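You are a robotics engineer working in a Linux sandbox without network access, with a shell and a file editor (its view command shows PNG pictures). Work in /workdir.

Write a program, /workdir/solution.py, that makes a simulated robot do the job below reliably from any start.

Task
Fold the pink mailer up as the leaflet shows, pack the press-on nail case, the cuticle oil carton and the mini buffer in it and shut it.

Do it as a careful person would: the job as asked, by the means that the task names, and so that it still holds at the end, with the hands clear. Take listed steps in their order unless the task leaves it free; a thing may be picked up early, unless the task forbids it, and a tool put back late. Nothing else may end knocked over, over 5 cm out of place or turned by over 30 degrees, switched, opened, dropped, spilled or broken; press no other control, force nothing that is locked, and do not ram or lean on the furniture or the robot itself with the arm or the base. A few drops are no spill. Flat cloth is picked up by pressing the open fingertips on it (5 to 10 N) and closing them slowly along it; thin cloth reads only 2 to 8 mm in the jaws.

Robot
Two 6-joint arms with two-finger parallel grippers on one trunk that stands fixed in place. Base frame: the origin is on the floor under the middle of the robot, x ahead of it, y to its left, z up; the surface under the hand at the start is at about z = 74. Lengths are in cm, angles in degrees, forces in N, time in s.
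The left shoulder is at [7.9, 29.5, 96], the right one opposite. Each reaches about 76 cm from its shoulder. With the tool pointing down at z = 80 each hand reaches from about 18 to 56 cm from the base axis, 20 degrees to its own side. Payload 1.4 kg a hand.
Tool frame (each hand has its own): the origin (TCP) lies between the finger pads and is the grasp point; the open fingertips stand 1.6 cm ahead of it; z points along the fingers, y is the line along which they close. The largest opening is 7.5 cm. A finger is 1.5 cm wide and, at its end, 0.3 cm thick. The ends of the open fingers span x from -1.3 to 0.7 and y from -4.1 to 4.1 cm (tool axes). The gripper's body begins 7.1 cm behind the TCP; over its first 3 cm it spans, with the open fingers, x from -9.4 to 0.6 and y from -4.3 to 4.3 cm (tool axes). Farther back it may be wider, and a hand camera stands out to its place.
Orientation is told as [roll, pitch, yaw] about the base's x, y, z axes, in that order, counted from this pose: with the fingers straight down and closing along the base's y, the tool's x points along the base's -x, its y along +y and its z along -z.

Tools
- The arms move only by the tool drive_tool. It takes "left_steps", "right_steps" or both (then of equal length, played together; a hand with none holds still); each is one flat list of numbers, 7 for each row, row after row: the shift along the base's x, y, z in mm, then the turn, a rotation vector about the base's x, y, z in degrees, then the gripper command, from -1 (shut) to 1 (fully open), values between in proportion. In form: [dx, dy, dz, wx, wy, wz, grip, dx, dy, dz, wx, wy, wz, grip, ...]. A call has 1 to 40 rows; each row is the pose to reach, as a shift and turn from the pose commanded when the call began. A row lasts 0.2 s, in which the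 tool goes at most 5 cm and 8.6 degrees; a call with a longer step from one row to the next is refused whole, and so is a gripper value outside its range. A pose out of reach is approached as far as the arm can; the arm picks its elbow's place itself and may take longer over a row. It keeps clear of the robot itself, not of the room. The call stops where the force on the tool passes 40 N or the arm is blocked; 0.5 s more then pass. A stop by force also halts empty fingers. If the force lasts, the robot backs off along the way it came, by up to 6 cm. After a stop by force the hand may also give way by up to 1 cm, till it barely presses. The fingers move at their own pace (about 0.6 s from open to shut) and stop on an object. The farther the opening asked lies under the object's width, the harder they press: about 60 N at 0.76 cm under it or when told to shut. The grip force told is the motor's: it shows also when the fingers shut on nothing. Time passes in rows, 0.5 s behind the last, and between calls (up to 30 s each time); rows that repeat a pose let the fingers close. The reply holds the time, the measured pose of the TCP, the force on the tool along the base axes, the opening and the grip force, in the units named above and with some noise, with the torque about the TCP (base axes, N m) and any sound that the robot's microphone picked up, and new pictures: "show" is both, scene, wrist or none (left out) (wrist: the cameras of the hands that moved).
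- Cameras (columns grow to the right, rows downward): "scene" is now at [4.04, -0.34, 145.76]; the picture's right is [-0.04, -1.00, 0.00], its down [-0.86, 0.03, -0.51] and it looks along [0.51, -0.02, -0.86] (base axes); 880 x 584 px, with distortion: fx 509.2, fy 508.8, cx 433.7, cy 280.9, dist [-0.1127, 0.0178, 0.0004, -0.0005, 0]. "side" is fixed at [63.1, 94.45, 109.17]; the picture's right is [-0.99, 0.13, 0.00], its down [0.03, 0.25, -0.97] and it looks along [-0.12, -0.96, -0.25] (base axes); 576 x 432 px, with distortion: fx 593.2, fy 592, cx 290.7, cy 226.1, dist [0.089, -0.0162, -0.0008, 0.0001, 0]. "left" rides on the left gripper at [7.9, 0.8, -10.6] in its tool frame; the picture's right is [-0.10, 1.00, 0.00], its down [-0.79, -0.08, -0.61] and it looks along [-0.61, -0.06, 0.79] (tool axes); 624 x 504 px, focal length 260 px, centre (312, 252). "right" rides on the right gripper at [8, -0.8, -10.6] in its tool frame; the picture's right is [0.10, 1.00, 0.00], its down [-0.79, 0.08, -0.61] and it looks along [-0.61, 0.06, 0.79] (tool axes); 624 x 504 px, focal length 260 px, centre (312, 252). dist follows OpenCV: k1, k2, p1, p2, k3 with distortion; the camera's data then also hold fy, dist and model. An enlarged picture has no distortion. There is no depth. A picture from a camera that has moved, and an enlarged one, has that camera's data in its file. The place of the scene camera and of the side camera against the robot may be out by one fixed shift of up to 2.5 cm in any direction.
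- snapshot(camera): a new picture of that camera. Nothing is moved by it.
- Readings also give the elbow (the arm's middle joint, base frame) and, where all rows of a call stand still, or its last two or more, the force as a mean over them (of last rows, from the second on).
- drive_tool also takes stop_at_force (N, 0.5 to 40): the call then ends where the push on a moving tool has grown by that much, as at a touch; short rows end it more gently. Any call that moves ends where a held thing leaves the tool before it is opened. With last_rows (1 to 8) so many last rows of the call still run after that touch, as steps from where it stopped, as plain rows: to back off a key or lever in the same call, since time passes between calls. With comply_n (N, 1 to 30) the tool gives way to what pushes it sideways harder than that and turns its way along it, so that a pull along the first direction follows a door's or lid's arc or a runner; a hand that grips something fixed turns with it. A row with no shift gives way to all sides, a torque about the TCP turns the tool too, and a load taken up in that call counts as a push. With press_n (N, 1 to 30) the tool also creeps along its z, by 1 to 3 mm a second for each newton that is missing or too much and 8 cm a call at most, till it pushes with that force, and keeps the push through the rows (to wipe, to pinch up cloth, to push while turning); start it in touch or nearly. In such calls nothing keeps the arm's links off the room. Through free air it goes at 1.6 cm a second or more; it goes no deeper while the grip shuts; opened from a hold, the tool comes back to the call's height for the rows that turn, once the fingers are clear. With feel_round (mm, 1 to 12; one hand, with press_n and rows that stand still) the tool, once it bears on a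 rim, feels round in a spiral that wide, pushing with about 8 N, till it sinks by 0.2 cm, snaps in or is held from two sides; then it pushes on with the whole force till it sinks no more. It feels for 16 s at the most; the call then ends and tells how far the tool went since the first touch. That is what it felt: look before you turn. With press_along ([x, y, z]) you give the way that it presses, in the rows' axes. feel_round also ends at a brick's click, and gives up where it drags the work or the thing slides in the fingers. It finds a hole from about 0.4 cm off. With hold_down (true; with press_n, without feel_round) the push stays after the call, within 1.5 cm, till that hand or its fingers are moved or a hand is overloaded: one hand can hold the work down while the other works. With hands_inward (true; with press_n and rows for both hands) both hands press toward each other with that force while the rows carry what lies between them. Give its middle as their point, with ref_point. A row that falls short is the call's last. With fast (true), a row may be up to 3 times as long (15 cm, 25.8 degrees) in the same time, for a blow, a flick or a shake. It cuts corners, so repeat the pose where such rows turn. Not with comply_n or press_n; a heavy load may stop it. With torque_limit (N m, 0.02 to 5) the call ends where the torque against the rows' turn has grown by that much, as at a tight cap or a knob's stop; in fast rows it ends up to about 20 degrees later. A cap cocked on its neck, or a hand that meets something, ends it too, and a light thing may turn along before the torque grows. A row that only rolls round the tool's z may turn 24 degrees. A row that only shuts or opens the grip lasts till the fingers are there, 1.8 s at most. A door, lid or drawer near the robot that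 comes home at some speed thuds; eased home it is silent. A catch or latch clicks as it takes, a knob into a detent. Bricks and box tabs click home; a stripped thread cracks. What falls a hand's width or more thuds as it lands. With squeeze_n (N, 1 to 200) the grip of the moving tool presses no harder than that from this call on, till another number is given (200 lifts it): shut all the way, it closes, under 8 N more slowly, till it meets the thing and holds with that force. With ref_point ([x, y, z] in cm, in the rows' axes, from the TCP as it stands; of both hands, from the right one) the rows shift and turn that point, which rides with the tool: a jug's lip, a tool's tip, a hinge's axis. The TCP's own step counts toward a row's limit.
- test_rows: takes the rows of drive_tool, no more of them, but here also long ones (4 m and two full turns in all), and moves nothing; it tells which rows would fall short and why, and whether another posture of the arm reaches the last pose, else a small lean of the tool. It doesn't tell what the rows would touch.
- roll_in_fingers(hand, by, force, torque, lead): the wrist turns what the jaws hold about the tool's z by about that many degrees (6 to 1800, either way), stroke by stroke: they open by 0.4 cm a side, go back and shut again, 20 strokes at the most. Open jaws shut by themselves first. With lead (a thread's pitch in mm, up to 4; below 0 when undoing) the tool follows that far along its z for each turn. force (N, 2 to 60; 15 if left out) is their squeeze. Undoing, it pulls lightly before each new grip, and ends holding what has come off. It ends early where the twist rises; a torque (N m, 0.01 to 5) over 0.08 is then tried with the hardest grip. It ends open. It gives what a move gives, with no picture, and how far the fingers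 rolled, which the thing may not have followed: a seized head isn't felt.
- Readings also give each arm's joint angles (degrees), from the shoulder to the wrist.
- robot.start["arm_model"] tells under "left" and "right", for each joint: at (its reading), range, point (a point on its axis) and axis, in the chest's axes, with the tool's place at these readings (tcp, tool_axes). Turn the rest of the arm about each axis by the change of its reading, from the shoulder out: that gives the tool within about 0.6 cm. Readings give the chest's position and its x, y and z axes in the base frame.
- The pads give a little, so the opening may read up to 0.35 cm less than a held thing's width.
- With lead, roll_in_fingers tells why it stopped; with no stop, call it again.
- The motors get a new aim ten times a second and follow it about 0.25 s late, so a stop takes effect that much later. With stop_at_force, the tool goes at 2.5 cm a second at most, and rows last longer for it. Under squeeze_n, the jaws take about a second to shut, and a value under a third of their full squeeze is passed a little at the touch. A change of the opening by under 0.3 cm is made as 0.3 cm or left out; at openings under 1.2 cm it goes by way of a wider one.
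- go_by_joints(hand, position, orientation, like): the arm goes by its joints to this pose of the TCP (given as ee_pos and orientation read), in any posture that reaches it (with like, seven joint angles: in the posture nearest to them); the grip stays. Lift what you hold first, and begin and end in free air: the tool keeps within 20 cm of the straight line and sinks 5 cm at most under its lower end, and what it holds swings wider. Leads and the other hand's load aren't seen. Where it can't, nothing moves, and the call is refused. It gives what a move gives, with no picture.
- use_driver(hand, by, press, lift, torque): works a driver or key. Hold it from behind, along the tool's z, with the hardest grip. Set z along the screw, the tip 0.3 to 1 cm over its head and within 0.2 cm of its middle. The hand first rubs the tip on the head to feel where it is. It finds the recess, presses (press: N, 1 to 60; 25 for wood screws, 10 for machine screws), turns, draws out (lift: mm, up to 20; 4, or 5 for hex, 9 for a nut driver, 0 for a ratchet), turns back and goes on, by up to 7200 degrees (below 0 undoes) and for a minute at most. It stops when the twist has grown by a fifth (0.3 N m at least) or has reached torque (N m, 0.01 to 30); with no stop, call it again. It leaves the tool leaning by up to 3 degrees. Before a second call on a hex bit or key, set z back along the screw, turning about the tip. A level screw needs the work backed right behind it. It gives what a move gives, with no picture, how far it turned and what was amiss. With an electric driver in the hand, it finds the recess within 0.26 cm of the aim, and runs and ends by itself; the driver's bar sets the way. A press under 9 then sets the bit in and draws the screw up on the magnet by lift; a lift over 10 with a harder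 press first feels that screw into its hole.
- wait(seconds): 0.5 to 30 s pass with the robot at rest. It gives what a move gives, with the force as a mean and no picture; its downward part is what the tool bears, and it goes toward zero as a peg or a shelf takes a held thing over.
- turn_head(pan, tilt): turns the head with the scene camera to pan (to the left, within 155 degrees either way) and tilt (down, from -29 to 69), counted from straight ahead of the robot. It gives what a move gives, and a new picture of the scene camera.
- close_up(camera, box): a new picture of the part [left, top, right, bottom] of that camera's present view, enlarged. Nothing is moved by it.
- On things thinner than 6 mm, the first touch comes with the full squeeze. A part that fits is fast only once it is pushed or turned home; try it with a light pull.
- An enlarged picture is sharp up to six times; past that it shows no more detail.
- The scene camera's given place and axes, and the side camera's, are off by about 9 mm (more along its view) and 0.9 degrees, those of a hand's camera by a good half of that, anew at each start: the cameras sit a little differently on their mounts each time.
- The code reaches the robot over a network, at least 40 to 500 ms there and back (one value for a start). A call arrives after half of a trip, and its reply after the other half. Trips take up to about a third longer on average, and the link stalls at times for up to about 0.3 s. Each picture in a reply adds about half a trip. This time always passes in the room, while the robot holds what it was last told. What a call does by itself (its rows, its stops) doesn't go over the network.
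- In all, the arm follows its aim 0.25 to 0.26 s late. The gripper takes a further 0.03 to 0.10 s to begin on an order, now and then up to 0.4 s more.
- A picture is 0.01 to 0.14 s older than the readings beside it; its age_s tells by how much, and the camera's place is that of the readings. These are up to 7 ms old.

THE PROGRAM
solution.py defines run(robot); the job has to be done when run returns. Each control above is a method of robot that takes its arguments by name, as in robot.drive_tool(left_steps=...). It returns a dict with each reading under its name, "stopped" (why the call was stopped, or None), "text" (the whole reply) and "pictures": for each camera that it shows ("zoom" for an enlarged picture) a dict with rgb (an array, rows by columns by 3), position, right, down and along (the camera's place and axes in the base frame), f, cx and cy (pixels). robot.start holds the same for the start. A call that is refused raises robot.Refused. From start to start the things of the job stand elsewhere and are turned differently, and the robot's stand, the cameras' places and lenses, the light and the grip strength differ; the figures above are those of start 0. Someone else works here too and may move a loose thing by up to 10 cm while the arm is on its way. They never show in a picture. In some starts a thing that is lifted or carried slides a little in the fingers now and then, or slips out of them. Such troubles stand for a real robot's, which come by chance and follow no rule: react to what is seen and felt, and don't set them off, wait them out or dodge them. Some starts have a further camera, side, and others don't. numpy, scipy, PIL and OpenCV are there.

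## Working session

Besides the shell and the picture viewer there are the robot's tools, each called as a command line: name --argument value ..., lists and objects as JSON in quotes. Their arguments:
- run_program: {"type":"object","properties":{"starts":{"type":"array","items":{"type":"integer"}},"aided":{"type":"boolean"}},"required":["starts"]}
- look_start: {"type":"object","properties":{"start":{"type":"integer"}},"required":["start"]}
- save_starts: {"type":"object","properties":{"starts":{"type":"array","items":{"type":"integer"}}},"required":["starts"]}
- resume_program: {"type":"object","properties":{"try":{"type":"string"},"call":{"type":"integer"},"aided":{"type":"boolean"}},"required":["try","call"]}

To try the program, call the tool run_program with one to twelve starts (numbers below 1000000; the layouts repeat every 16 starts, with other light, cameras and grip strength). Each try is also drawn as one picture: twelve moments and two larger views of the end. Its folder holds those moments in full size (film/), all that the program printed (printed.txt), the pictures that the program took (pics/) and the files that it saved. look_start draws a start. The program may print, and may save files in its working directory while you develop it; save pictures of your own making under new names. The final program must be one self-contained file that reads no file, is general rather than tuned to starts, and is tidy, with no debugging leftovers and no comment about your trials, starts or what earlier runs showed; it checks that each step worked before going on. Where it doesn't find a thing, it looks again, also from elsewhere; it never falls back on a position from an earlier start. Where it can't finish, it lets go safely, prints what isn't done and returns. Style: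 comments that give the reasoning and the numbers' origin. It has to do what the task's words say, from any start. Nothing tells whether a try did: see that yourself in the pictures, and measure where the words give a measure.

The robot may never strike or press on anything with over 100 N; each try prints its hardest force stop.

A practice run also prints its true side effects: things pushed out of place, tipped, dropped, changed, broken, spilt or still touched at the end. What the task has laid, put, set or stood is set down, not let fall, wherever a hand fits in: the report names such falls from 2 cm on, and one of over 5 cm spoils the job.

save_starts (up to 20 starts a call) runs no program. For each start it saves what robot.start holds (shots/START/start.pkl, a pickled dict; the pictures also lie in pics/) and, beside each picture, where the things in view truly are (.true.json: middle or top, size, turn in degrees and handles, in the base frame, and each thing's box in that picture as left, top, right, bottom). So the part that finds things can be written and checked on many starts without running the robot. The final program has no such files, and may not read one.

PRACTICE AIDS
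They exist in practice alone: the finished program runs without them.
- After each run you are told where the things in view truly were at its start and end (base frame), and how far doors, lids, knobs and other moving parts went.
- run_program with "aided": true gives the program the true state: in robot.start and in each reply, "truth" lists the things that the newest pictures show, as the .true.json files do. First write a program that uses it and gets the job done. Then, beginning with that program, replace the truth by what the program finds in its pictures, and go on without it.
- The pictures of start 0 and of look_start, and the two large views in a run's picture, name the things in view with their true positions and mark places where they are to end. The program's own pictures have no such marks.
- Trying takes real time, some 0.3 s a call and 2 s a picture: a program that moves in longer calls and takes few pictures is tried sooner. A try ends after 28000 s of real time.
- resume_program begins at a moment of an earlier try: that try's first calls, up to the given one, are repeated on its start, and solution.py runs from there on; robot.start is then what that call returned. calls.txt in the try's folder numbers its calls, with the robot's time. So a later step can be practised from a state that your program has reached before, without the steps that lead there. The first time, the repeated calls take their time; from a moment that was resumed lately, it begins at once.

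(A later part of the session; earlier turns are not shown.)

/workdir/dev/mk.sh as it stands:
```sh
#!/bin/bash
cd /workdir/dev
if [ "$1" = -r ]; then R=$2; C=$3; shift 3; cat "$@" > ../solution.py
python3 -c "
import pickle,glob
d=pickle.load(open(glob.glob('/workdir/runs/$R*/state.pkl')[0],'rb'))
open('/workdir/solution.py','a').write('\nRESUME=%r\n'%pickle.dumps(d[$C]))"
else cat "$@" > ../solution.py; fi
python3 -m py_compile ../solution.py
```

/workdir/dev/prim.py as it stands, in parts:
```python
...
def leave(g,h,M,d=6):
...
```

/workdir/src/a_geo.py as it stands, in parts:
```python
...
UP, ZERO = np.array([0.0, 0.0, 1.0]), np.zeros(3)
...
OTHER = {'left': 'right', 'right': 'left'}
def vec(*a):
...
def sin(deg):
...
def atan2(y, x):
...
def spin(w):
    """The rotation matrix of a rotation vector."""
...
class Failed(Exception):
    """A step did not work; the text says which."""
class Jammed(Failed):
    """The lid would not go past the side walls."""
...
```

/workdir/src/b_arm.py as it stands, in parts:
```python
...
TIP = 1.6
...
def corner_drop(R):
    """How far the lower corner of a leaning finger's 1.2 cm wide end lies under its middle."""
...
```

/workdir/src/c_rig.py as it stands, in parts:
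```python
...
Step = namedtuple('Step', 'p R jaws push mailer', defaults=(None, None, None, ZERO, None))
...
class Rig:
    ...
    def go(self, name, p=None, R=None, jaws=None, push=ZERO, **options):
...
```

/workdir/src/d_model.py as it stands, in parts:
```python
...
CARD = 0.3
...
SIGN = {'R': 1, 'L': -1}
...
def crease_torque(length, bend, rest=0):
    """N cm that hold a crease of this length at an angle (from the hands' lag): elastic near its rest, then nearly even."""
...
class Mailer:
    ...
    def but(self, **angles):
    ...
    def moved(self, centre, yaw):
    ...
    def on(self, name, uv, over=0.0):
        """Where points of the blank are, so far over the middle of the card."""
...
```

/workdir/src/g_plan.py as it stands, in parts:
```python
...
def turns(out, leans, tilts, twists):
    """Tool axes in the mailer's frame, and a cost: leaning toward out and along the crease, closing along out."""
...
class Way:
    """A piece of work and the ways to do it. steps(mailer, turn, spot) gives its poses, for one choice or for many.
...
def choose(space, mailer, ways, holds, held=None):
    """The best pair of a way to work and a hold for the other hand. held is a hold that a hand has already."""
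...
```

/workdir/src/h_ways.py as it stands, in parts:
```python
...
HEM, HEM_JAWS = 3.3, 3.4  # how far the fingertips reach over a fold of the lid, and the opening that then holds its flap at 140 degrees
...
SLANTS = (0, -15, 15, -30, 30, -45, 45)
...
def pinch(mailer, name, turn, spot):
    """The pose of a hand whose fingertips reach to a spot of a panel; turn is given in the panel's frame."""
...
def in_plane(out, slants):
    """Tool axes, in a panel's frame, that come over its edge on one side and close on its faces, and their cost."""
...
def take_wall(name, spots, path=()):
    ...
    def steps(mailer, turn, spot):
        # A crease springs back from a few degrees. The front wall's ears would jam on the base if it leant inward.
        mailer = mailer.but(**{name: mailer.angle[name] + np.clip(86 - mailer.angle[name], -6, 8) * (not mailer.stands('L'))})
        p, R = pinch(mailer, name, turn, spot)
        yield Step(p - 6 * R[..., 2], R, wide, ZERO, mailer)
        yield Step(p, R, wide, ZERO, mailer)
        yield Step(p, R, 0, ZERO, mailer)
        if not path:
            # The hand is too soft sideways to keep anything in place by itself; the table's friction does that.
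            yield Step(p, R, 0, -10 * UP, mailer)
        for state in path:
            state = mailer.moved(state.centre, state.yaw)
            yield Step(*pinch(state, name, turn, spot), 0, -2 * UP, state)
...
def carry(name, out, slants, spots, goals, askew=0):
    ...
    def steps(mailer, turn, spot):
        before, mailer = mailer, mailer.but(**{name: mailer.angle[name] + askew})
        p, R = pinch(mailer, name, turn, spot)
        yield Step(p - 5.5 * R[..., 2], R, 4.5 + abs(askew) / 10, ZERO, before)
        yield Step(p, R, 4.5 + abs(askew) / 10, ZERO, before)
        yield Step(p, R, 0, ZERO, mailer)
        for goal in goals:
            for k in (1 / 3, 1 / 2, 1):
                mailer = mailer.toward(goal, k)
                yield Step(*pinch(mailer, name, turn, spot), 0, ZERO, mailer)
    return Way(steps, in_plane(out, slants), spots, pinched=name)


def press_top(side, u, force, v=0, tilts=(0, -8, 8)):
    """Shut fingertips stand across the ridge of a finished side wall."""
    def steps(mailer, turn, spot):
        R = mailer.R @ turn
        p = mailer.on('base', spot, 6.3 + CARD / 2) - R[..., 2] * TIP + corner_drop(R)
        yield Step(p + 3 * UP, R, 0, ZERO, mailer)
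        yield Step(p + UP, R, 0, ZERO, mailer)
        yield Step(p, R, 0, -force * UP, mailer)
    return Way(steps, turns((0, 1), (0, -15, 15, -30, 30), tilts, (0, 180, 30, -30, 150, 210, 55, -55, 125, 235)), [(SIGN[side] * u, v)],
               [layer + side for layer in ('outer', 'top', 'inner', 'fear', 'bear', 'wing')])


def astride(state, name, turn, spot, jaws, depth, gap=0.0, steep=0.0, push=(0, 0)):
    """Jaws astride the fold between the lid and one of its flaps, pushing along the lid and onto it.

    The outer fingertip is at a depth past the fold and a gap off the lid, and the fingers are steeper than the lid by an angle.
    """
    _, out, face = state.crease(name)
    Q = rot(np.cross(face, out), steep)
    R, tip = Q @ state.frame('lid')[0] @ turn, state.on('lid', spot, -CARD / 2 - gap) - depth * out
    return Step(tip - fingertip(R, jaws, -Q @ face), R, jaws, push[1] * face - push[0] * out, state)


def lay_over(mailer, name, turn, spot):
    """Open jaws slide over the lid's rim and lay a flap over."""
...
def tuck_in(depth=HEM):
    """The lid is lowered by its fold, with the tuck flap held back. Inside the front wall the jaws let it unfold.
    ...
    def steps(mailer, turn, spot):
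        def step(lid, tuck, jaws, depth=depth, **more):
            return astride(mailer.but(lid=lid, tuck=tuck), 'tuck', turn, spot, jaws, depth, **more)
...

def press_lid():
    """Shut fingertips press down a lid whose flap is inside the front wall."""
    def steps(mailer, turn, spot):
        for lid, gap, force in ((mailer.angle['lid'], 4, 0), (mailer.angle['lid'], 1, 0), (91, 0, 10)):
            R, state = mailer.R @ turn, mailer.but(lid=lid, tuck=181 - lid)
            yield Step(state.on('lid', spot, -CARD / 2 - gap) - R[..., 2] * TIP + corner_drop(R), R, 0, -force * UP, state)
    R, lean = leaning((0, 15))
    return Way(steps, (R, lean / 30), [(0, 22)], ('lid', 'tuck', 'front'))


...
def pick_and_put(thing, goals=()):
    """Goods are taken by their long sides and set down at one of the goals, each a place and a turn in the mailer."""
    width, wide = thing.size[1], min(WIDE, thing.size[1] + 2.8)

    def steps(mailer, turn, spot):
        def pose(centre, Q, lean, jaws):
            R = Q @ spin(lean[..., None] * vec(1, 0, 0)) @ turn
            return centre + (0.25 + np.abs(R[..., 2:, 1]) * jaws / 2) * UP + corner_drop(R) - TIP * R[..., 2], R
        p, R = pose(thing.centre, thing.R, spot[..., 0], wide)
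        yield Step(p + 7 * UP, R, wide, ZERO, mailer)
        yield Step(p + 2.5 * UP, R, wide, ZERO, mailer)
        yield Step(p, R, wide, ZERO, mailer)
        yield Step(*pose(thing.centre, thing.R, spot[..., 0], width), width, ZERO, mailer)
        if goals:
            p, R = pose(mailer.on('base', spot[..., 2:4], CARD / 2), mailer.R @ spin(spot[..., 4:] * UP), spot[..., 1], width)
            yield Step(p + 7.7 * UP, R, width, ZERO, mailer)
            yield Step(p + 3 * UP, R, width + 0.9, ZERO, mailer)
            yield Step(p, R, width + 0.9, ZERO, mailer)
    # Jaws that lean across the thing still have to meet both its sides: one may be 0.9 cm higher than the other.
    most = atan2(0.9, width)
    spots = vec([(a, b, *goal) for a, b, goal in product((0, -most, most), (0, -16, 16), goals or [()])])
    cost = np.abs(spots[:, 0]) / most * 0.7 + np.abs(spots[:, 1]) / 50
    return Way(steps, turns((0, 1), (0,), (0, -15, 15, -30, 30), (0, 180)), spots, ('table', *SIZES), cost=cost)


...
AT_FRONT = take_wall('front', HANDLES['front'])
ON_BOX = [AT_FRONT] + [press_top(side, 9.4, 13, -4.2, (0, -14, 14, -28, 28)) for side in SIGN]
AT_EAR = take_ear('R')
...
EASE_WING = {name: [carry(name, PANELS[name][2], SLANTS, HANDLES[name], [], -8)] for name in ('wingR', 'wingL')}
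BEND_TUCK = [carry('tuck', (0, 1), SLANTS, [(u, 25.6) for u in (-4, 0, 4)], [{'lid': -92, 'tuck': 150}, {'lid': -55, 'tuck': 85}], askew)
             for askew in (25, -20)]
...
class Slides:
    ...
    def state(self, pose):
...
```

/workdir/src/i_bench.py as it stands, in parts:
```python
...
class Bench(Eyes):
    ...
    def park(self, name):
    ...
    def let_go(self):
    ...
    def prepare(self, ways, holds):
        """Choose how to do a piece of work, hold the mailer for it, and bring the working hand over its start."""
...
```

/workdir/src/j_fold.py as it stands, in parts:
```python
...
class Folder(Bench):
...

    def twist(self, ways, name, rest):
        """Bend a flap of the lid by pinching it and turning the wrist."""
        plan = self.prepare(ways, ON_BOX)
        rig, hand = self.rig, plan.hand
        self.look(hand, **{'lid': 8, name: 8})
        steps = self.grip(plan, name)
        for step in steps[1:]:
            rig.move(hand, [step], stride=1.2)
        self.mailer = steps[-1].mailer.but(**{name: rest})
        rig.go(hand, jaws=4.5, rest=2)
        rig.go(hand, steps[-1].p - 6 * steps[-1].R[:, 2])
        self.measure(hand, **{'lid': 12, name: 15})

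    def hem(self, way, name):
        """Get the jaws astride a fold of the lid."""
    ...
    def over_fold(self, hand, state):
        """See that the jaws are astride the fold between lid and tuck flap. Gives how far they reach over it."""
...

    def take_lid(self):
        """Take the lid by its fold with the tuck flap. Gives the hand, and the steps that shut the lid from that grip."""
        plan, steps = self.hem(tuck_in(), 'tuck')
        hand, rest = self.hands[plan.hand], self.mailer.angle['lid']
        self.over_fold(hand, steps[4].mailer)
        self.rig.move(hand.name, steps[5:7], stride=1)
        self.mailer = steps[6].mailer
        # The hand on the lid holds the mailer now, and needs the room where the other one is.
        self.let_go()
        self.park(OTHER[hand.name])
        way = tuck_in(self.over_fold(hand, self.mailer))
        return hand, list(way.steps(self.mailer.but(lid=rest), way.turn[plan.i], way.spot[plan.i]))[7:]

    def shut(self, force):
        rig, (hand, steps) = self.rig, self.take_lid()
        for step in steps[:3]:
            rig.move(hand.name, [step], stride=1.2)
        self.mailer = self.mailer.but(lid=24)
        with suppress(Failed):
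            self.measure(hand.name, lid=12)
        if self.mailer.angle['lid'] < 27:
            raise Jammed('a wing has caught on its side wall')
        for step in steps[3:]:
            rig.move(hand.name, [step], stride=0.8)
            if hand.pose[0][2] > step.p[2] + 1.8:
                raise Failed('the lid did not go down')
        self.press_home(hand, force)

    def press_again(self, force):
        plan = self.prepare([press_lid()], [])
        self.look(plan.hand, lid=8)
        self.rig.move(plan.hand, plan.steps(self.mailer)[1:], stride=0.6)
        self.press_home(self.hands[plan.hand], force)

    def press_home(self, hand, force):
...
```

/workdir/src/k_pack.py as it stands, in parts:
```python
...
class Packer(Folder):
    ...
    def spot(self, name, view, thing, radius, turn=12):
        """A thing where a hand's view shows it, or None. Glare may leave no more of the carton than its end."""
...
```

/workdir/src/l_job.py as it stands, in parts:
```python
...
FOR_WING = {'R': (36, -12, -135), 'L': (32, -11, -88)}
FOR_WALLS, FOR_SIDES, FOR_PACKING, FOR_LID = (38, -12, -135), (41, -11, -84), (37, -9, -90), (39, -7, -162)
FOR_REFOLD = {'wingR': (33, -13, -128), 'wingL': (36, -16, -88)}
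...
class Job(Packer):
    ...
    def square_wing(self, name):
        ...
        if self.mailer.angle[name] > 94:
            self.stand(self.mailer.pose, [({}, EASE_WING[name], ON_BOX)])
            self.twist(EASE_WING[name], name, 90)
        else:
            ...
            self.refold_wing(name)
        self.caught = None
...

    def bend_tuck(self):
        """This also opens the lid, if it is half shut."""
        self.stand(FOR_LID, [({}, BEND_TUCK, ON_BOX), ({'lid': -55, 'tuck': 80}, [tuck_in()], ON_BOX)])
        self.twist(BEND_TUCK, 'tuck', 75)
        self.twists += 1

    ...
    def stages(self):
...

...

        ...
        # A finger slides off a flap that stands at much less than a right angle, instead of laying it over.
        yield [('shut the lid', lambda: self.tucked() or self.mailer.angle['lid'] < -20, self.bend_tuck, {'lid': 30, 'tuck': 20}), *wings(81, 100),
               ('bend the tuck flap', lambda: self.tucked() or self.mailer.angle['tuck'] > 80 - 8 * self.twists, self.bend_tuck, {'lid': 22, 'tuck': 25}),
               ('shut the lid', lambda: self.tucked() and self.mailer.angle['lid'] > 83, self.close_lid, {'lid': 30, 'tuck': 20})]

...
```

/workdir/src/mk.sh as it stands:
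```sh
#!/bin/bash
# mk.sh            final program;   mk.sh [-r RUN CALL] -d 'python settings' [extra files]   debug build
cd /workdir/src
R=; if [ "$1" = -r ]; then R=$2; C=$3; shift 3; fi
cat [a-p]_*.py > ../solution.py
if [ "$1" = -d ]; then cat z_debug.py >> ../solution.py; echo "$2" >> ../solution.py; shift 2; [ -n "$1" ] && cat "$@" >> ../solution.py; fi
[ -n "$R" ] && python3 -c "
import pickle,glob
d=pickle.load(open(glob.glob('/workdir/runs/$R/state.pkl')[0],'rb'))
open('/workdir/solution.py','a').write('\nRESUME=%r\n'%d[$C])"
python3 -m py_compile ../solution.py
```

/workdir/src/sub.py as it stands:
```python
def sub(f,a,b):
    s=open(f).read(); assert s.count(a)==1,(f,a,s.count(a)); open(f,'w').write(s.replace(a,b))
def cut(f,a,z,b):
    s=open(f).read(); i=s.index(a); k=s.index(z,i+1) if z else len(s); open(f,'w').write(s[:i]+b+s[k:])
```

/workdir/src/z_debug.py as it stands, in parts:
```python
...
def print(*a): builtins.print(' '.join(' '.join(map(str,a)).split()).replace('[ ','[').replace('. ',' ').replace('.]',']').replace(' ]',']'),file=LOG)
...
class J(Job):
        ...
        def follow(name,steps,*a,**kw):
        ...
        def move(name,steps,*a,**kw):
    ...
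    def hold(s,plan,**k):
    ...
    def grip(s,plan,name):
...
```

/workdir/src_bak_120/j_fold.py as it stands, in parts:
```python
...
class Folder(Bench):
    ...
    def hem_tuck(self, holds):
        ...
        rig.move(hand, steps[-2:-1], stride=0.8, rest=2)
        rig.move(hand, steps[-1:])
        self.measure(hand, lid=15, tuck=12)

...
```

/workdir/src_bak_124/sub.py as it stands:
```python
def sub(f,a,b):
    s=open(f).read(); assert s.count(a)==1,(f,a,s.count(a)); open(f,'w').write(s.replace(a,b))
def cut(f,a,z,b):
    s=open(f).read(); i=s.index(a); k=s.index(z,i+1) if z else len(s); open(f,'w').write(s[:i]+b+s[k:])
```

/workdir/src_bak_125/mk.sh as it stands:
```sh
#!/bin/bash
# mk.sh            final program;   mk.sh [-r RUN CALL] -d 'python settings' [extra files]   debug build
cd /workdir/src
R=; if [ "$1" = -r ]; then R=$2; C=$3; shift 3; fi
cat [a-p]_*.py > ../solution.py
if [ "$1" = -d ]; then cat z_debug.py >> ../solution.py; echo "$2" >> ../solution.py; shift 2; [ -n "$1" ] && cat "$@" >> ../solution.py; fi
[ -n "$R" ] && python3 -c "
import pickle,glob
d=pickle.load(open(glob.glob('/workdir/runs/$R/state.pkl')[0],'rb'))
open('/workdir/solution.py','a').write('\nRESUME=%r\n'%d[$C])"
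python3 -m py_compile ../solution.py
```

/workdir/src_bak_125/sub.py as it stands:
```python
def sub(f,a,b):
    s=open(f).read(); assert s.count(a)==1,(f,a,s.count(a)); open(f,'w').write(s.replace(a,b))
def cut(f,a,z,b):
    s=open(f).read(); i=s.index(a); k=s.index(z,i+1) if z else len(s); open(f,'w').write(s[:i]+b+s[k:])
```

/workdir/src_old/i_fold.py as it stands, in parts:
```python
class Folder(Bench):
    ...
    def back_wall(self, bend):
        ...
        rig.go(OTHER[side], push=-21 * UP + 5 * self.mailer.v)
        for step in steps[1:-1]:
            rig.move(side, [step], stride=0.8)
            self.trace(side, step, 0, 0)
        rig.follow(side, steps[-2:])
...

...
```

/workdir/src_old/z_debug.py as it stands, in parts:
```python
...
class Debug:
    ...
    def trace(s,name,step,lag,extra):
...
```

```bash
cd /workdir/src; cat > tt2 <<'E'
#!/bin/bash
awk -v a=$2 -v b=$3 '$1>=a && $1<=b' /workdir/runs/$1/trace.txt | sed -E 's/push\[-?0 -?0 -?0\] //; s/ g[0-9.]+//; s/push/p/; s/tip//; s/lag//' | cut -c1-${W:-150}
E
chmod +x tt2; ./tt2 128_start25 653 684; ./tt2 128_start25 762 777
```

```text
654 r [0.5 5 14.3] [-0.4 1.6 0.4] [3 1 -2] p[-0 -4 -5] F[-1 0 -0] o3.29 {lid=-5 tuck=143}
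655 l [9.5 -4.2 10.8] [0.2 -0.3 -0.3] [-1 0 1] F[1 -0 -3] o0.0
656 l [-6.2 -54.9 37.3] [-0.2 0.1 0.1] [0 0 -1] F[-1 1 -4] o7.49
660 r [0.9 2.4 12.4] [-0.8 1.4 1.4] [3 3 -2] p[-0 -2 -7] F[4 1 1] o3.29 {lid=14 tuck=149}
662 r [1.3 1.5 11] [-1.2 0.4 1.9] [1 4 -1] p[0 0 -7] F[4 3 2] o3.29 {lid=29}
664 r [1.3 0.5 9.7] [-1.2 -0.4 1.6] [-0 4 0] p[0 1 -5] F[5 7 1] o3.29 {lid=42}
668 r [0.7 -0 9.6] [-0.8 -1.2 0.7] [-2 3 0] p[-0 1 -5] F[6 7 3] o3.36 {y=-9.1}
670 r [0.7 -0.4 9] [-0.8 -1.8 0] [-4 3 0] p[-0 1 -4] F[6 8 4] o3.96 {lid=46 tuck=140}
672 r [0.4 -0.9 8.4] [-0.6 -1.9 -0.8] [-6 2 0] p[-0 0 -3] F[6 8 5] o4.44 {lid=50 tuck=132}
674 r [0 -1.1 9.5] [-0.2 -2.3 -1.2] [-8 -0 -0] p[0 -1 -3] F[-3 -2 6] o4.85 {lid=35 y=-7.7}
676 r [-0.2 -0.1 11] [-0 -3.4 -1.8] [-10 -1 2] p[0 -1 -3] F[0 3 17] o4.85 {lid=12}
678 r [-0.3 0.9 11.5] [0.1 -4.4 -2.4] [-11 -1 3] p[0 -1 -4] F[3 8 29] o4.9 {lid=-1}
680 r [-2.8 -3 12.7] [2.5 -0.8 -3.3] [1 -7 2] F[0 4 11] o4.78 {lid=-4 tuck=138 y=-2.9 yaw=-158}
682 r [-3.1 -2.8 12.9] [0.2 -0.2 -0.2] [-0 -0 0] F[3 2 -2] o4.78
684 r [-3.2 -2.6 12.9] [0.1 -0.1 -0] [-0 -0 0] F[3 0 -2] o4.78
762 r [0.5 13.1 17.6] [-0.5 0.2 0.4] [1 2 1] F[-4 6 -1] o5.38
764 r [-0.3 13.6 17.9] [-0.1 -0.1 0.4] [0 0 1] F[3 -3 -3] o5.38
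766 r [-0.2 13.3 18.1] [0 0 0.3] [0 0 0] F[-5 8 -1] o5.38
768 r [0.2 12 16.3] [-0.2 0.4 0.5] [2 1 0] p[-0 -1 -2] F[-4 7 2] o5.38 {lid=-26 tuck=89}
770 r [-0.2 11.4 16.1] [0.1 -0.4 -0.9] [0 -1 1] p[0 -1 -4] F[-2 8 6] o4.58 {back=91 lid=-22}
772 r [-0.7 10.4 16.4] [0.6 0.2 -1.2] [1 -2 0] p[-1 -3 -5] F[-2 8 6] o4.01 {lid=-17}
774 r [-0.8 9.5 16.5] [0.8 0.2 -2.3] [2 -4 -0] p[-1 -3 -7] F[-2 7 12] o3.55 {lid=-14 tuck=101}
776 r [-0.8 9.2 16.4] [0.8 0.3 -2.5] [2 -4 0] p[-1 -3 -11] F[2 6 16] o3.36 {tuck=112}
```

```bash
cd /workdir/src; python3 - <<'E'
from sub import *
cut('h_ways.py',"        def step(lid, tuck, jaws, depth=depth, **more):","\n\ndef press_lid",'''        def step(lid, tuck, jaws, steep=0, along=0, more=0, depth=depth):
            # The push along the lid goes through the flap, 3 cm from the lid, and so helps to shut it.
            onto = max(crease_torque(17.5, lid - mailer.angle['lid']) - 3 * along, 0) / (11.4 - depth)
            return astride(mailer.but(lid=lid, tuck=tuck), 'tuck', turn, spot, jaws, depth, 0, steep, (along, onto + more))
        yield from lay_over(mailer, 'tuck', turn, spot)
        # By the last of these the push is steep enough for the mailer to stay in place without being held.
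        for lid, along in zip(np.linspace(mailer.angle['lid'], 40, 6)[1:], (2, 2, 2, 2.5, 3)):
            yield step(lid, 140, HEM_JAWS, 0, along)
        # By degrees the tool comes to halve the angle between lid and flap.
        for lid, half, steep, along in ((50, 21, 10, 2.5), (61, 23, 20, 1.5), (72, 27, 29, 0.5)):
            yield step(lid, 180 - 2 * half, max(HEM_JAWS, 2 * min(depth, 4) * sin(half) + 2 * CARD), steep, along)
        # Then the front finger climbs over the ridge, and comes down on the lid just behind it.
        for lid, steep, ahead, more in ((72, 50, 0.9, 0), (73, 80, 1.0, 0), (78, 100, 1.0, 1), (89, 105, -1.5, 3), (91, 91, -1.5, 5)):
            yield step(lid, 178 - lid, depth + ahead, steep, 0.5, more)
        yield step(91, 90, 0, 82, 0, 6, 1.5)
    return Way(steps, in_plane((0, 1), SLANTS), [(u, 23.6) for u in (-2, 0, 2)], ('tuck', 'lid', 'front'), cost=(0.3, 0, 0.3), held_for=10)
''')
sub('h_ways.py',"{'lid': -55, 'tuck': 85}], askew)","{'lid': -20, 'tuck': 85}], askew)")
sub('h_ways.py',"BEND_TUCK = ","# A crease has some play. The lid is left at the front end of its play, so that it does not give way when the flap is laid over.\nBEND_TUCK = ")
cut('j_fold.py',"    def take_lid(","    def press_again",'''    def take_lid(self):
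        """Bring the lid half down by its fold with the tuck flap. Gives the hand, and the steps that shut it from that grip."""
        plan, steps = self.hem(tuck_in(), 'tuck')
        hand, rest = self.hands[plan.hand], self.mailer.angle['lid']

        def steps_from(state):
            way = tuck_in(self.over_fold(hand, state))
            return list(way.steps(self.mailer.but(lid=rest), way.turn[plan.i], way.spot[plan.i]))
        steps = steps_from(steps[4].mailer)
        self.mailer = self.rig.follow(hand.name, [steps[4]._replace(push=steps[5].push), *steps[5:10]], 2.2, 4, self.mailer.v)
        if self.mailer.angle['lid'] < 32:
            raise Jammed('a wing has caught on its side wall')
        # The hand on the lid holds the mailer now, and a wing needs the room where the other one is.
        self.let_go()
        self.park(OTHER[hand.name])
        return hand, steps_from(self.mailer)[9:]

    def shut(self, force):
        rig, (hand, steps) = self.rig, self.take_lid()
        if rig.follow(hand.name, steps[:4], 1.3, 4, self.mailer.v).angle['lid'] < 65:
            raise Failed('the lid did not go down')
        for step in steps[4:]:
            rig.move(hand.name, [step], stride=0.8)
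            if hand.pose[0][2] > step.p[2] + 1.8:
                raise Failed('the tuck flap did not go in')
        self.press_home(hand, force)

''')
sub('j_fold.py',"self.mailer = steps[-1].mailer.but(**{name: rest})","self.mailer = self.mailer.but(**rests)")
sub('j_fold.py',"def twist(self, ways, name, rest):","def twist(self, ways, **rests):")
sub('j_fold.py','''turning the wrist."""
        plan = self.prepare(ways, ON_BOX)
        rig, hand = self.rig, plan.hand
''','''turning the wrist. rests are the angles that this should leave."""
        plan = self.prepare(ways, ON_BOX)
        rig, hand, name = self.rig, plan.hand, plan.way.pinched
''')
sub('l_job.py',"self.twist(EASE_WING[name], name, 90)","self.twist(EASE_WING[name], **{name: 90})")
sub('l_job.py',"self.twist(BEND_TUCK, 'tuck', 75)","self.twist(BEND_TUCK, tuck=76, lid=np.interp(self.mailer.angle['lid'], (-60, 0), (-42, -25)))")
sub('l_job.py',"({'lid': -55, 'tuck': 80}, [tuck_in()]","({'lid': -42, 'tuck': 80}, [tuck_in()]")
sub('l_job.py',"self.mailer.angle['lid'] < -20, self.bend_tuck","self.mailer.angle['lid'] < 8, self.bend_tuck")
sub('l_job.py',"> 80 - 8 * self.twists","> 77 - 6 * self.twists")
E
cat > t.py <<'E'
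from lib import *
j=state('125_start28',610); S=j.space
for pose in ((40,-6,-160),(40,-6,-170),(37,-3,-150),(43,-9,-170),(37,-9,-140),(37,-9,-160),(34,-6,-170)):
    g=j.mailer.moved(pose,pose[2]); out=[]
    for m,W in ((g,BEND_TUCK),(g.but(lid=-42,tuck=78),[tuck_in()]),(g.but(lid=0,tuck=78),[tuck_in()])):
        p=choose(S,m,W,ON_BOX); out.append(p and f'{p.hand[0]} {p.room:.1f} {p.hold.way.spot[p.hold.i]}')
    print(pose,out)
E
python3 t.py
```

```text
(40, -6, -160) ['r 0.3 [-9.4 -4.2]', 'r 1.3 [-9.4 -4.2]', 'r 1.3 [-9.4 -4.2]']
(40, -6, -170) ['r 0.3 [-9.4 -4.2]', 'r 1.2 [-9.4 -4.2]', 'r 1.2 [-9.4 -4.2]']
(37, -3, -150) ['r 1.5 [-9.4 -4.2]', 'r 0.9 [-9.4 -4.2]', 'r 1.0 [-9.4 -4.2]']
(43, -9, -170) ['r 0.3 [-9.4 -4.2]', 'r 0.6 [-9.4 -4.2]', 'r 0.5 [-9.4 -4.2]']
(37, -9, -140) [None, None, 'r 1.1 [-9.4 -4.2]']
(37, -9, -160) ['r 1.1 [-9.4 -4.2]', 'r 0.2 [-9.4 -4.2]', 'r 0.3 [-9.4 -4.2]']
(34, -6, -170) ['r 0.3 [-9.4 -4.2]', 'r -0.4 [-9.4 -4.2]', 'r -0.4 [-9.4 -4.2]']
```

```bash
cd /workdir/src; python3 - <<'E'
from sub import *
cut('h_ways.py',"def press_top(","def astride(",'''def press_top(side, u, force, v=0, leans=(0, -15, 15, -30, 30)):
    """The level ends of shut fingers stand across the ridge of a finished side wall."""
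    def steps(mailer, turn, spot):
        R = mailer.R @ turn
        p = mailer.on('base', spot, 6.3 + CARD / 2) - R[..., 2] * TIP + corner_drop(R)
        yield Step(p + 3 * UP, R, 0, ZERO, mailer)
        yield Step(p + UP, R, 0, ZERO, mailer)
        yield Step(p, R, 0, -force * UP, mailer)
    (R, cost), askew = turns((0, 1), leans, (0, -9, 9), (0, 180)), vec(0, -25, 25, -48, 48)
    turned = (spin(np.outer(askew, UP))[:, None] @ R).reshape(-1, 3, 3), np.add.outer(np.abs(askew) / 200, cost).ravel()
    return Way(steps, turned, [(SIGN[side] * u, v)], [layer + side for layer in ('outer', 'top', 'inner', 'fear', 'bear', 'wing')] + ['front'])


''')
sub('h_ways.py',"-4.2, (0, -14, 14, -28, 28))","-4.3, (0, -20, 20, -31, 31, -42, 42))")
E
cat >> t.py <<'E'
g=j.mailer.moved((40,-6),-165); why(S,g,BEND_TUCK[0],1,['right']); why(S,g.but(lid=-42,tuck=78),tuck_in(),1,['right'])
E
python3 t.py
```

```text
(40, -6, -160) ['r 1.1 [-9.4 -4.3]', 'r 1.3 [-9.4 -4.3]', 'r 1.3 [-9.4 -4.3]']
(40, -6, -170) ['r 0.3 [-9.4 -4.3]', 'r 1.3 [-9.4 -4.3]', 'r 1.3 [-9.4 -4.3]']
(37, -3, -150) ['r 1.5 [-9.4 -4.3]', 'r 0.9 [-9.4 -4.3]', 'r 1.0 [-9.4 -4.3]']
(43, -9, -170) ['r 0.3 [-9.4 -4.3]', 'r 0.5 [-9.4 -4.3]', 'r 0.5 [-9.4 -4.3]']
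(37, -9, -140) [None, None, 'r 2.5 [-9.4 -4.3]']
(37, -9, -160) ['r 1.1 [-9.4 -4.3]', 'r 0.5 [-9.4 -4.3]', 'r 0.6 [-9.4 -4.3]']
(34, -6, -170) ['r 0.3 [-9.4 -4.3]', 'r -1.1 [-9.4 -4.3]', 'r -1.1 [-9.4 -4.3]']
   r 22 z [-0.5 -0.5 -0.7] x [ 0.9 -0.3 -0.4] [ 0.  25.6] lid 1.1@5[-1  3 -8.] back 1.3@5[-1  3 -8.] wingR 2.5@5[  5   0 -12.]
   r 22 z [-0.5 -0.6 -0.6] x [ 0.9 -0.3 -0.4] [ 0.  23.6] tuck 2.6@9[-0 -1 -5.] lid 2.6@9[-0 -1 -5.] thing0 4.3@0arm
```

```bash
cd /workdir/src; sed -i 's/(39, -7, -162)/(39, -5, -158)/' l_job.py; ./mk.sh -r 125_start25 569 -d 'TRIES=2; MAX_TIME=500; K0=9; WATCH=lambda s,n: s.last=="shut the lid" and s.hands[n].pose[0][2]<100 and (not s.held or s.held.hand!=n) and abs(s.mailer.local(s.hands[n].pose[0])[0])<5'
```

```text
(no output)
```

resume_program --try "125_start25" --call 569 --aided true

```text
start 25: the program ran to its end; ended at 1590 s after 179 calls; force stops 0; side effects: none; picture: runs/129_start25/film.png
truly, at the start (base frame, cm): pink mailer middle [48.3, -21.2, 74.1], turned -88.0 degrees; press-on nail case middle [44.1, 24.9, 75.2], turned 4.0 degrees; pink mailer inside top [48.7, -21.2, 74.3], turned -88.0 degrees; cuticle oil carton middle [44.6, 17.7, 75.2], turned 4.0 degrees; mini buffer middle [45.0, 12.1, 75.2], turned 4.0 degrees; pink mailer left front ear middle [39.0, -9.4, 74.1], turned to -0.0 degrees (shut 90.0, open 0.0); pink mailer front wall middle [39.2, -21.5, 74.1], turned to 0.0 degrees (shut 90.0, open 0.0); pink mailer left outer wall middle [47.9, -8.2, 74.1], turned to -0.0 degrees (shut 90.0, open 0.0); pink mailer left wall top middle [47.7, -4.8, 74.1], turned to 0.0 degrees (shut 90.0, open 0.0); pink mailer left inner wall middle [47.6, -1.3, 74.1], turned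 to 0.0 degrees (shut 90.0, open 0.0); pink mailer right front ear middle [39.7, -33.6, 74.1], turned to -0.0 degrees (shut 90.0, open 0.0); pink mailer left back ear middle [56.8, -8.9, 74.1], turned to 0.0 degrees (shut 90.0, open 0.0); pink mailer back wall middle [57.3, -21.0, 74.1], turned to -0.0 degrees (shut 90.0, open 0.0); pink mailer right outer wall middle [48.6, -34.2, 74.1], turned to -0.0 degrees (shut 90.0, open 0.0); pink mailer right wall top middle [48.8, -37.7, 74.1], turned to 0.0 degrees (shut 90.0, open 0.0); pink mailer right back ear middle [57.5, -33.1, 74.1], turned to 0.0 degrees (shut 90.0, open 0.0)
truly, at the end (base frame, cm): pink mailer middle [42.6, -6.4, 74.1], turned -143.0 degrees; press-on nail case middle [46.5, -6.0, 75.1], turned -138.0 degrees; pink mailer inside top [42.9, -6.7, 74.3], turned -143.0 degrees; cuticle oil carton middle [41.9, -3.2, 75.1], turned -143.0 degrees; mini buffer middle [38.9, -10.7, 75.1], turned -52.0 degrees
truly, parts that move: pink mailer left front ear turns from 90 (shut) to 0 (open) degrees: -0 at the start, -0 to 90 on the way, 89.5 at the end; pink mailer front wall turns from 90 (shut) to 0 (open) degrees: 0 at the start, 0 to 89.7 on the way, 89.2 at the end; pink mailer left outer wall turns from 90 (shut) to 0 (open) degrees: -0 at the start, -0 to 90.4 on the way, 89.6 at the end; pink mailer left wall top turns from 90 (shut) to 0 (open) degrees: 0 at the start, 0 to 83.8 on the way, 83.8 at the end; pink mailer left inner wall turns from 90 (shut) to 0 (open) degrees: 0 at the start, 0 to 97.9 on the way, 95.5 at the end; pink mailer right front ear turns from 90 (shut) to 0 (open) degrees: -0 at the start, -0 to 90 on the way, 89.5 at the end; pink mailer left back ear turns from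 90 (shut) to 0 (open) degrees: 0 at the start, 0 to 90 on the way, 89.5 at the end; pink mailer back wall turns from 90 (shut) to 0 (open) degrees: -0 at the start, -0 to 91.2 on the way, 91.2 at the end
The mailer is folded, packed and shut.
```

```bash
cd /workdir/src; cut -c1-150 ../runs/129_start25/log.txt | grep -v -E 'grip front|SLIDE|look' | tail -n +6; ./tt2 129_start25 641 720 | grep ' r '
```

```text
== 604 bend the tuck flap (119s, t=1304)
615 stock d[0.1 0]1 {x=41.9 y=-7.1 yaw=-160}
615 PLAN carry 1.1 r [0 25.6] z[-0.5 0.8 -0.4] x[0.9 0.5 -0.2] | l [-9.4 -4.3] z[0.3 0.6 -0.7] x[0.9 -0.4 -0]
626 grip tuck 0.22
>> 634 right hand out of reach, approached as far as the arm can: row 3 (row 3: the arm would meet the other arm; short by 0.5 cm and 0.0 degrees)
Trying to bend the tuck flap: the right hand fell short: the arm would meet the other arm.
>> 640 right hand out of reach, approached as far as the arm can: row 7 (row 7: joint 4 at its end (1 is at the shoulder); short by 1.4 cm and 2.0 deg
651 stock lid~-48/-49 tuck~76/76 d[0.1 0]0 {lid=-49 tuck=76}
== 651 bend the tuck flap (296s, t=1419)
661 stock d[0.1 0.1]1 {x=43.3 y=-6.1 yaw=-142}
661 PLAN carry 1.5 r [4 25.6] z[-0.3 0.9 -0.4] x[1 0.2 -0.1] | l [-9.4 -4.3] z[-0 0.7 -0.7] x[1 -0 -0]
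672 grip tuck 0.22
682 measure r by0.5 [0.3 -0.7 0][-3 2 1] lid~-48/-48 tuck~82/80 d[0.1 -0.1]0 {tuck=80 topL=84 innerL=96}
== 682 shut the lid (401s, t=1494)
682 PLAN tuck_in 1.3 r [0 23.6] z[-0.7 0.1 -0.7] x[0.7 0.1 -0.7] | l [-9.4 -4.3] z[0.5 0.4 -0.7] x[0.7 -0.7 -0]
698-705 follow tuck 136/140 [-2.8 8.2 1.2]
707 measure r by0.1 [0.4 -0 -0.4][-2 -2 2] lid~-48/-49 tuck~141/140 d[0.1 0]1
707-718 follow lid 40/40 [-0.9 -2.5 3.9]
722 measure r by0.5 [-0 -0.3 0][-5 0 3] lid~40/40 tuck~146/142 d[-0.1 0]1
722-729 follow lid 72/73 tuck 126/132 [4.8 2.6 5]
748 stock lid~92/91 tuck~102/88 d[0.1 0.1]1
The mailer is folded, packed and shut.
641 r [9.1 -1.6 25.8] [-0.7 0.5 -0.5] [6 -7 -0] F[-1 1 -2] o7.49
648 r [17.3 33.6 37.7] [-0.6 0.9 -0.2] [0 -0 -0] F[-2 -2 -4] o7.49
667 r [5.4 7.7 18.5] [-0 0.5 -0] [0 -0 -1] F[-1 -1 3] o7.01
669 r [4.2 12.7 15.2] [-0.2 0.3 -0.1] [-0 -0 0] F[0 -1 3] o7.01
670 r [3.8 12.8 15.1] [0 0.4 -0.2] [-0 -0 -0] F[7 -1 1] o7.01
671 r [3.9 13 15] [0.1 0.3 -0.1] [-0 -0 -0] F[-4 -1 0] o7.01
672 r [3.8 13 14.9] [0.2 0.3 -0.1] [0 -1 -1] F[-5 -1 -0] o0.22
673 r [3.7 14.1 12.9] [0 0.4 -0.3] [0 -0 -0] F[-2 -2 3] o0.22
674 r [3.7 15 10.4] [0 0.5 -0.5] [-0 -0 -0] F[1 -2 4] o0.19
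675 r [3.7 15.4 7.8] [0.1 0.4 -0.7] [-1 -0 -0] F[-1 -2 4] o0.19
676 r [3.6 14.5 11.5] [0.1 0.4 0.1] [0 -1 -0] F[-3 0 1] o0.19
677 r [3.6 11.9 15.4] [0.1 0.2 0.1] [0 -1 -1] F[-3 2 -0] o0.19
678 r [3.8 8 17.9] [-0.1 0.1 0] [0 -1 -0] F[2 4 -1] o0.19
679 r [4 7.8 18] [-0.2 0.3 -0] [-0 -0 0] F[1 2 -0] o4.54
680 r [5.4 2.6 20.4] [-0 0.3 -0] [0 -0 -1] F[5 4 -1] o4.54
684 r [28 27.1 37.5] [-0.2 0.6 -0.1] [0 -0 -0] F[-2 1 -2] o7.49
691 r [0.3 17 18.4] [-0.3 0.1 -0.1] [-1 -0 0] F[5 -6 -1] o5.4
694 r [0.6 15.1 15.8] [-0.6 0.3 0.6] [1 2 0] F[-4 6 -2] o5.4
696 r [-0.3 15.5 16.3] [-0.2 0.2 0.6] [0 1 1] F[3 -3 -1] o5.4
698 r [-0.1 15.4 16.4] [-0.2 0.2 0.5] [0 1 1] F[-0 -1 -3] o5.4
700 r [0.3 13.9 14.9] [-0.3 0.4 0.3] [1 1 0] p[-0 -2 -2] F[-4 9 1] o5.4 {lid=-44 tuck=92}
702 r [0.5 11.5 13.2] [-0.4 1.2 0.8] [2 2 -0] p[-0 -3 -3] F[-4 7 1] o4.92 {lid=-53 tuck=129}
704 r [0.3 10.7 13.1] [-0.3 0.2 -0.1] [1 1 0] p[0 -1 -1] F[-3 8 1] o3.43 {lid=-49 tuck=140}
709 r [0.2 8.2 14.1] [-0.2 0.7 -0] [1 0 -0] p[-0 -3 -1] F[-3 5 0] o3.41 {lid=-29}
711 r [0.2 5.4 14.5] [-0.2 0.6 0.3] [1 0 -1] p[0 -1 -1] F[-6 4 0] o3.43 {lid=-9}
713 r [0.3 3.1 14.1] [-0.3 0.1 0.1] [0 0 0] p[1 1 -1] F[-7 1 0] o3.43 {lid=7}
715 r [0.3 1.1 13.1] [-0.3 0 0.1] [0 0 0] p[1 1 -0] F[-1 0 4] o3.43 {lid=23}
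717 r [0.3 -0.4 11.3] [-0.3 -0.2 0.4] [0 0 0] p[-2 3 -3] F[-1 -2 4] o3.41 {lid=40}
```

```bash
cd /workdir/src; python3 - <<'E'
from sub import *
sub('h_ways.py',"""                yield Step(*pinch(mailer, name, turn, spot), 0, ZERO, mailer)
    return Way(steps, in_plane(out, slants)""","""                p, R = pinch(mailer, name, turn, spot)
                yield Step(p, R, 0, ZERO, mailer)
        yield Step(p - 5 * R[..., 2], R, 4.5, ZERO, mailer)
    return Way(steps, in_plane(out, slants)""")
sub('j_fold.py',"""        for step in steps[1:]:
            rig.move(hand, [step], stride=1.2)
        self.mailer = self.mailer.but(**rests)""","""        for step in steps[1:-1]:
            rig.move(hand, [step], stride=1.2)
        self.mailer = self.mailer.but(**rests)""")
sub('j_fold.py',"        rig.go(hand, steps[-1].p - 6 * steps[-1].R[:, 2])\n","        rig.move(hand, steps[-1:])\n")
sub('h_ways.py',"{'lid': -20, 'tuck': 85}","{'lid': -25, 'tuck': 82}")
sub('l_job.py',"(-60, 0), (-42, -25)","(-60, 0), (-49, -28)")
sub('l_job.py',"{'lid': -42, 'tuck': 80}","{'lid': -49, 'tuck': 80}")
E
sed -i 's/lid=-42/lid=-49/' t.py; python3 t.py | head -7; grep -B7 -m1 'missed' ../runs/125_start16/log.txt | cut -c1-200; grep -m3 -B1 'missed' ../runs/125_start16/log.txt | cut -c1-100
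```

```text
(40, -6, -160) ['r 1.1 [-9.4 -4.3]', 'r 1.3 [-9.4 -4.3]', 'r 1.3 [-9.4 -4.3]']
(40, -6, -170) ['r 0.3 [-9.4 -4.3]', 'r 1.3 [-9.4 -4.3]', 'r 1.3 [-9.4 -4.3]']
(37, -3, -150) ['r 1.1 [-9.4 -4.3]', 'r 0.8 [-9.4 -4.3]', 'r 1.0 [-9.4 -4.3]']
(43, -9, -170) ['r 1.1 [-9.4 -4.3]', 'r 0.5 [-9.4 -4.3]', 'r 0.5 [-9.4 -4.3]']
(37, -9, -140) [None, None, 'r 2.5 [-9.4 -4.3]']
(37, -9, -160) ['r 1.1 [-9.4 -4.3]', 'r 0.1 [-9.4 -4.3]', 'r 0.6 [-9.4 -4.3]']
(34, -6, -170) ['r 0.3 [-9.4 -4.3]', 'r -1.1 [-9.4 -4.3]', 'r -1.1 [-9.4 -4.3]']
== 534 pack the cuticle oil carton (2187s, t=1140)
537 stock topR~90/80 innerR~90/99 topL~90/82 innerL~90/98 d[-0.2 -0.5]-1
540 goods tray[-34.5 16.4 0]8 carton[-34.4 17.4 0.4]9 true[-34.7 17.6 0.4]8 t0 buffer[-35.2 22.9 0.4]10 true[-35.5 23.1 0.4]8 t0
540 PLAN pick_and_put 2.0 l [-26.6 -16 -1.5 -2.9 0] z[0.3 -0.3 -0.9] x[-1 -0.1 -0.2]
542 look_at True by0.5 [1.4 -1.2 0.6][0 0 1]
544 look_at True by0.1 [1.4 -1.3 0.6][0 0 1]
547 feel -0.07
Trying to pack the cuticle oil carton: the jaws missed the cuticle oil carton.
547 feel -0.07
Trying to pack the cuticle oil carton: the jaws missed the cuticle oil carton.
--
570 feel -0.12
Trying to pack the cuticle oil carton: the jaws missed the cuticle oil carton.
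--
593 feel -0.20
Trying to pack the cuticle oil carton: the jaws missed the cuticle oil carton.
```

```bash
cd /workdir/src; sed -n '/def look_at/,/def put/p' k_pack.py
```

```text
    def look_at(self, name, thing, radius):
        """Put a hand's pose right by where its camera shows a thing."""
        hand, view = self.hands[name], self.hand_view(name)
        seen = self.spot(name, view, thing, radius)
        if seen:
            turn = rot(UP, np.clip(thing.yaw - seen.yaw, -8, 8))
            hand.shift, hand.turn = hand.shift + thing.centre - view.pivot - turn @ (seen.centre - view.pivot), turn @ hand.turn
        return bool(seen)

    def in_hand(self, name, thing, p, R):
        """Where a held thing would be if the hand were back at a pose. So a grip off its middle shows, and so does a slide."""
        hand, view = self.hands[name], self.hand_view(name)
        view.turn, view.shift = R @ hand.pose[1].T, p - hand.pose[0]
        if np.abs(hand.opening - thing.size[1:]).min() > 0.7:
            raise Failed(f'the {thing.name} has left the jaws')
        return self.spot(name, view, thing, 2.5, 1) or thing

    def look_in(self, name):
        """Find one of the goods in the mailer, whose walls hide it from the head. It is packed if the lid's flaps pass it."""
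        hand = self.prepare([look_in()], []).hand
        view = self.look(hand)
        thing = self.spot(hand, view, Thing(name, self.mailer.at(0, 0, CARD), 0), 9, 90)
        if not thing:
            raise Failed(f'the {name} is not to be seen')
        u, v, _ = self.mailer.local(thing.corners()).T
        self.space.things.pop(name, None)
        if self.mailer.gap('base', thing.centre) < 0.5 and ((np.abs(u).max() < 8.6 and v.min() > -4.2) or not self.can_pick(thing)):
            self.packed[name] = self.mailer.local(thing.centre)
        return thing

    def drag_tray(self, goal):
        """Fingertips pull the tray by its floor, as nearly from ahead of its middle as they can, so that it keeps its turn."""
        tray = self.space.things[TRAY]
        spots, heading = vec(list(product((-5, -2.5, 0, 2.5, 5), np.arange(-8, 8.1, 4 / 3)))), (unit(goal - tray.centre) @ tray.R)[:2]
        spots = spots[np.argsort(np.abs(spots @ (-heading[1], heading[0])) - 0.3 * spots @ heading)[:22]]
        plan = self.prepare([press_on(spots, 10, [tray.moved(p, tray.yaw) for p in np.linspace(tray.centre, goal, 3)], tray)], [])
        if not self.look_at(plan.hand, tray, 3):
            raise Failed('the tray is not where it was')
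        steps = plan.steps(self.mailer)
        self.touch_down(plan.hand, *steps[1:3])
        self.rig.move(plan.hand, steps[3:], stride=1.2)
        self.held = plan
        self.find_goods()

    def can_pick(self, thing):
        plan = choose(self.space, self.mailer, [pick_and_put(thing)], [])
        return plan and plan.room > 0.8

    def fetch_tray(self, name, radius):
        """Draw the tray no farther than brings one of the goods within a radius of a shoulder."""
        things, table = self.space.things, self.space.table
        tray, thing = things[TRAY], things[name]
        self.tray_home = tray.centre if self.tray_home is None else self.tray_home

        def cost(shift):
            X = np.concatenate([tray.underside() + k * shift for k in (0.5, 1)])
            room = min(table.map.read(table.free, X).min(), table.map.read(table.inside, X).min() + 1,
                       *[self.mailer.gap(panel, X + UP).min() - 5 for panel in PANELS])
            reach = min(norm((thing.centre + shift - foot)[:2]) for foot in FOOT.values())
            return norm(shift) + 4 * max(reach - radius, 0) + 20 * max(1 - room, 0)
        shift = min(vec(list(product(range(-30, 11, 2), range(-20, 21, 2), (0,)))), key=cost)
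        if norm(shift) < 2 or tray.gap(thing.centre) > 0:
            raise Failed(f'no hand gets at the {name}')
        self.drag_tray(tray.centre + shift)

    def goals_for(self, name):
        u, v, yaw = PLACES[name]
        sides = [np.sign(self.packed[CASE][0] * PLACES[CASE][0])] if CASE in self.packed else (1, -1)
        return [(side * u, v, yaw + half) for side in sides for half in (0, 180)]

    def lower(self, name, step, offsets, push):
        """Come down to a pose by way of offsets from it. Friction sends the hand sideways as it sets off, so it is put right at each."""
        hand = self.hands[name]
        self.rig.move(name, [Step(step.p + offsets[0], step.R)], stride=0.8)
        for offset in offsets[1:]:
            lack = np.clip(step.p + offset - hand.pose[0], (-1.4, -1.4, -4), 1.4)
            self.rig.go(name, hand.aim[0] + lack, push=-push * UP * (offset is offsets[-1]), stride=0.4)

    def pick(self, plan, thing):
        """Gives the pose in which the jaws closed."""
        rig, hand, steps = self.rig, self.hands[plan.hand], plan.steps(self.mailer)
        seen = self.look_at(hand.name, thing, 3)
        rig.move(hand.name, steps[1:2], stride=1.5)
        if not self.look_at(hand.name, thing, 2 if seen else 3):
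            raise Failed(f'the {thing.name} is not where it was')
        self.lower(hand.name, steps[2], [2.3 * UP, 1.8 * UP, ZERO], 3)
        if self.feel(hand.name, thing.centre[2], 1.0) < -1.3:
            raise Failed(f'a finger came down on the {thing.name}')
        rig.go(hand.name, hand.aim[0] + (steps[3].p[2] + 0.1 - hand.aim[0][2]) * UP)
        rig.go(hand.name, jaws=0, squeeze_n=SOFT_GRIP, rest=4)
        if np.abs(hand.opening - thing.size[1:]).min() > 0.7:
            raise Failed(f'the jaws missed the {thing.name}')
        p, R = hand.pose
        self.space.things.pop(thing.name, None)
        self.space.loads[hand.name] = (thing.underside() - p) @ R
        rig.go(hand.name, p + 2.8 * UP, stride=0.8)
        return p, R

    def put(self, plan, thing, p, R):
```

```bash
cd /workdir/src; ./tt2 125_start16 546 550; ./tt2 125_start16 571 572;  ./tt2 125_start16 594 595; grep -E '^ ?(56[0-9]|58[0-9]|6[01][0-9]) (goods|PLAN)' ../runs/125_start16/log.txt | sed 's/tray[^c]*//' | cut -c1-90; grep -n SOFT_GRIP k_pack.py | head -1
```

```text
546 l [-34.5 17.5 3.7] [-0.1 -0.1 -0.3] [-0 0 0] F[0 -0 2] o4.59
547 l [-34.3 16.6 1.6] [-0.2 0.7 -0.1] [2 0 0] p[0 0 -3] F[0 -1 9] o4.59
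548 l [-34.3 17.1 1.7] [-0.2 0.2 -0.4] [1 0 1] F[0 -3 4] o4.59
549 l [-34.4 18.1 1.9] [-0.1 -0.7 -0.6] [-2 0 0] F[-0 -3 3] o0.0
550 l [-34.4 18.1 1.9] [-0.1 -0.7 -0.6] [-2 0 0] F[0 -1 3] o0.0
571 l [-34.8 20.1 1.6] [-0.2 0.3 -0.4] [0 0 1] F[1 -7 2] o4.59
572 l [-34.8 21.2 2.2] [-0.2 -0.7 -0.9] [-2 0 1] F[0 -4 3] o0.0
594 l [-35 22.2 1.6] [-0.1 0.2 -0.3] [0 0 0] F[1 1 2] o4.56
595 l [-35 23.2 2] [-0.1 -0.7 -0.7] [-2 -0 1] F[1 -2 3] o0.0
563 goods carton[-34.7 20.1 0.4]9 true[-35 20.2 0.4]9 t0 buffer[-35.3 24.2 0.4]7 true[-35.
563 PLAN pick_and_put 2.0 l [-26.6 -16 -1.5 -2.9 0] z[0.3 -0.3 -0.9] x[-1 -0.1 -0.2]
586 goods carton[-35 22.2 0.4]11 true[-35.2 22.4 0.4]10 t0 buffer[-35.6 24.8 0.4]2 true[-3
586 PLAN pick_and_put 2.0 l [-26.6 16 -1.5 -2.9 180] z[0.3 -0.3 -0.9] x[-1 -0.1 -0.2]
609 goods carton[-35.1 23.1 0.4]10 true[-35.3 23.4 0.4]9 t0 buffer[-35.6 25.8 0.4]2 true[-
609 PLAN pick_and_put 2.0 l [-26.6 -16 -1.5 -2.9 0] z[0.3 -0.3 -0.9] x[-1 -0.1 -0.2]
6:SOFT_GRIP = 6
```

```bash
cd /workdir/src; python3 - <<'E'
from sub import *
sub('h_ways.py',"one may be 0.9 cm higher than the other.\n    most = atan2(0.9, width)","open, one may be 1.3 cm higher than the other.\n    most = atan2(1.3, wide)")
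E
for s in 17 28 20 31; do echo "-- $s"; awk '/raise the back/{exit} {print}' ../runs/125_start$s/log.txt | grep -E 'Trying|measure|follow' | sed -E 's/by[0-9.]+ \[[^]]*\]\[[^]]*\]//; s/ d\[.*//; s/Trying to bend the wings: //; s/\[.*//; s/measure/m/' | cut -c1-48 | tr '\n' ';' | cut -c1-700; echo; done
```

```text
-- 17
60 m r  wingL~0/0;72 m r  wingL~0/0;84 m r  wingL~19/-0;the right hand does not see the mailer where it ;127 m r  wingL~14/12;141-150 follow wingL 84/82 ;155 m r  wingL~33/32;161-169 follow wingL 168/172 ;174 m r  wingL~93/90;216 m r  wingR~21/24;222-231 follow wingR 168/170 ;236 m r  wingR~90/89;

-- 28
39 m l  wingL~18/19;45-50 follow wingL 85/75 ;55 m l  wingL~35/36;61-69 follow wingL 168/172 ;74 m l  wingL~78/89;80-85 follow wingL 168/166 ;90 m l  wingL~92/92;108 m r  wingR~20/22;121-130 follow wingR 167/171 ;135 m r  wingR~87/88;

-- 20
the left hand does not see the mailer where it w;the left hand does not see the mailer where it w;the left hand does not see the mailer where it w;the left hand does not see the mailer where it w;112 m l  wingL~20/21;118-127 follow wingL 168/172 ;132 m l  wingL~92/90;151 m r  wingR~18/20;157-166 follow wingR 168/172 ;171 m r  wingR~91/90;

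-- 31
the left hand fell short: the arm would meet the;86 m r  wingL~21/20;101-110 follow wingL 168/169 ;115 m r  wingL~91/87;148 m r  wingR~18/22;154-164 follow wingR 168/172 ;169 m r  wingR~87/91;
```

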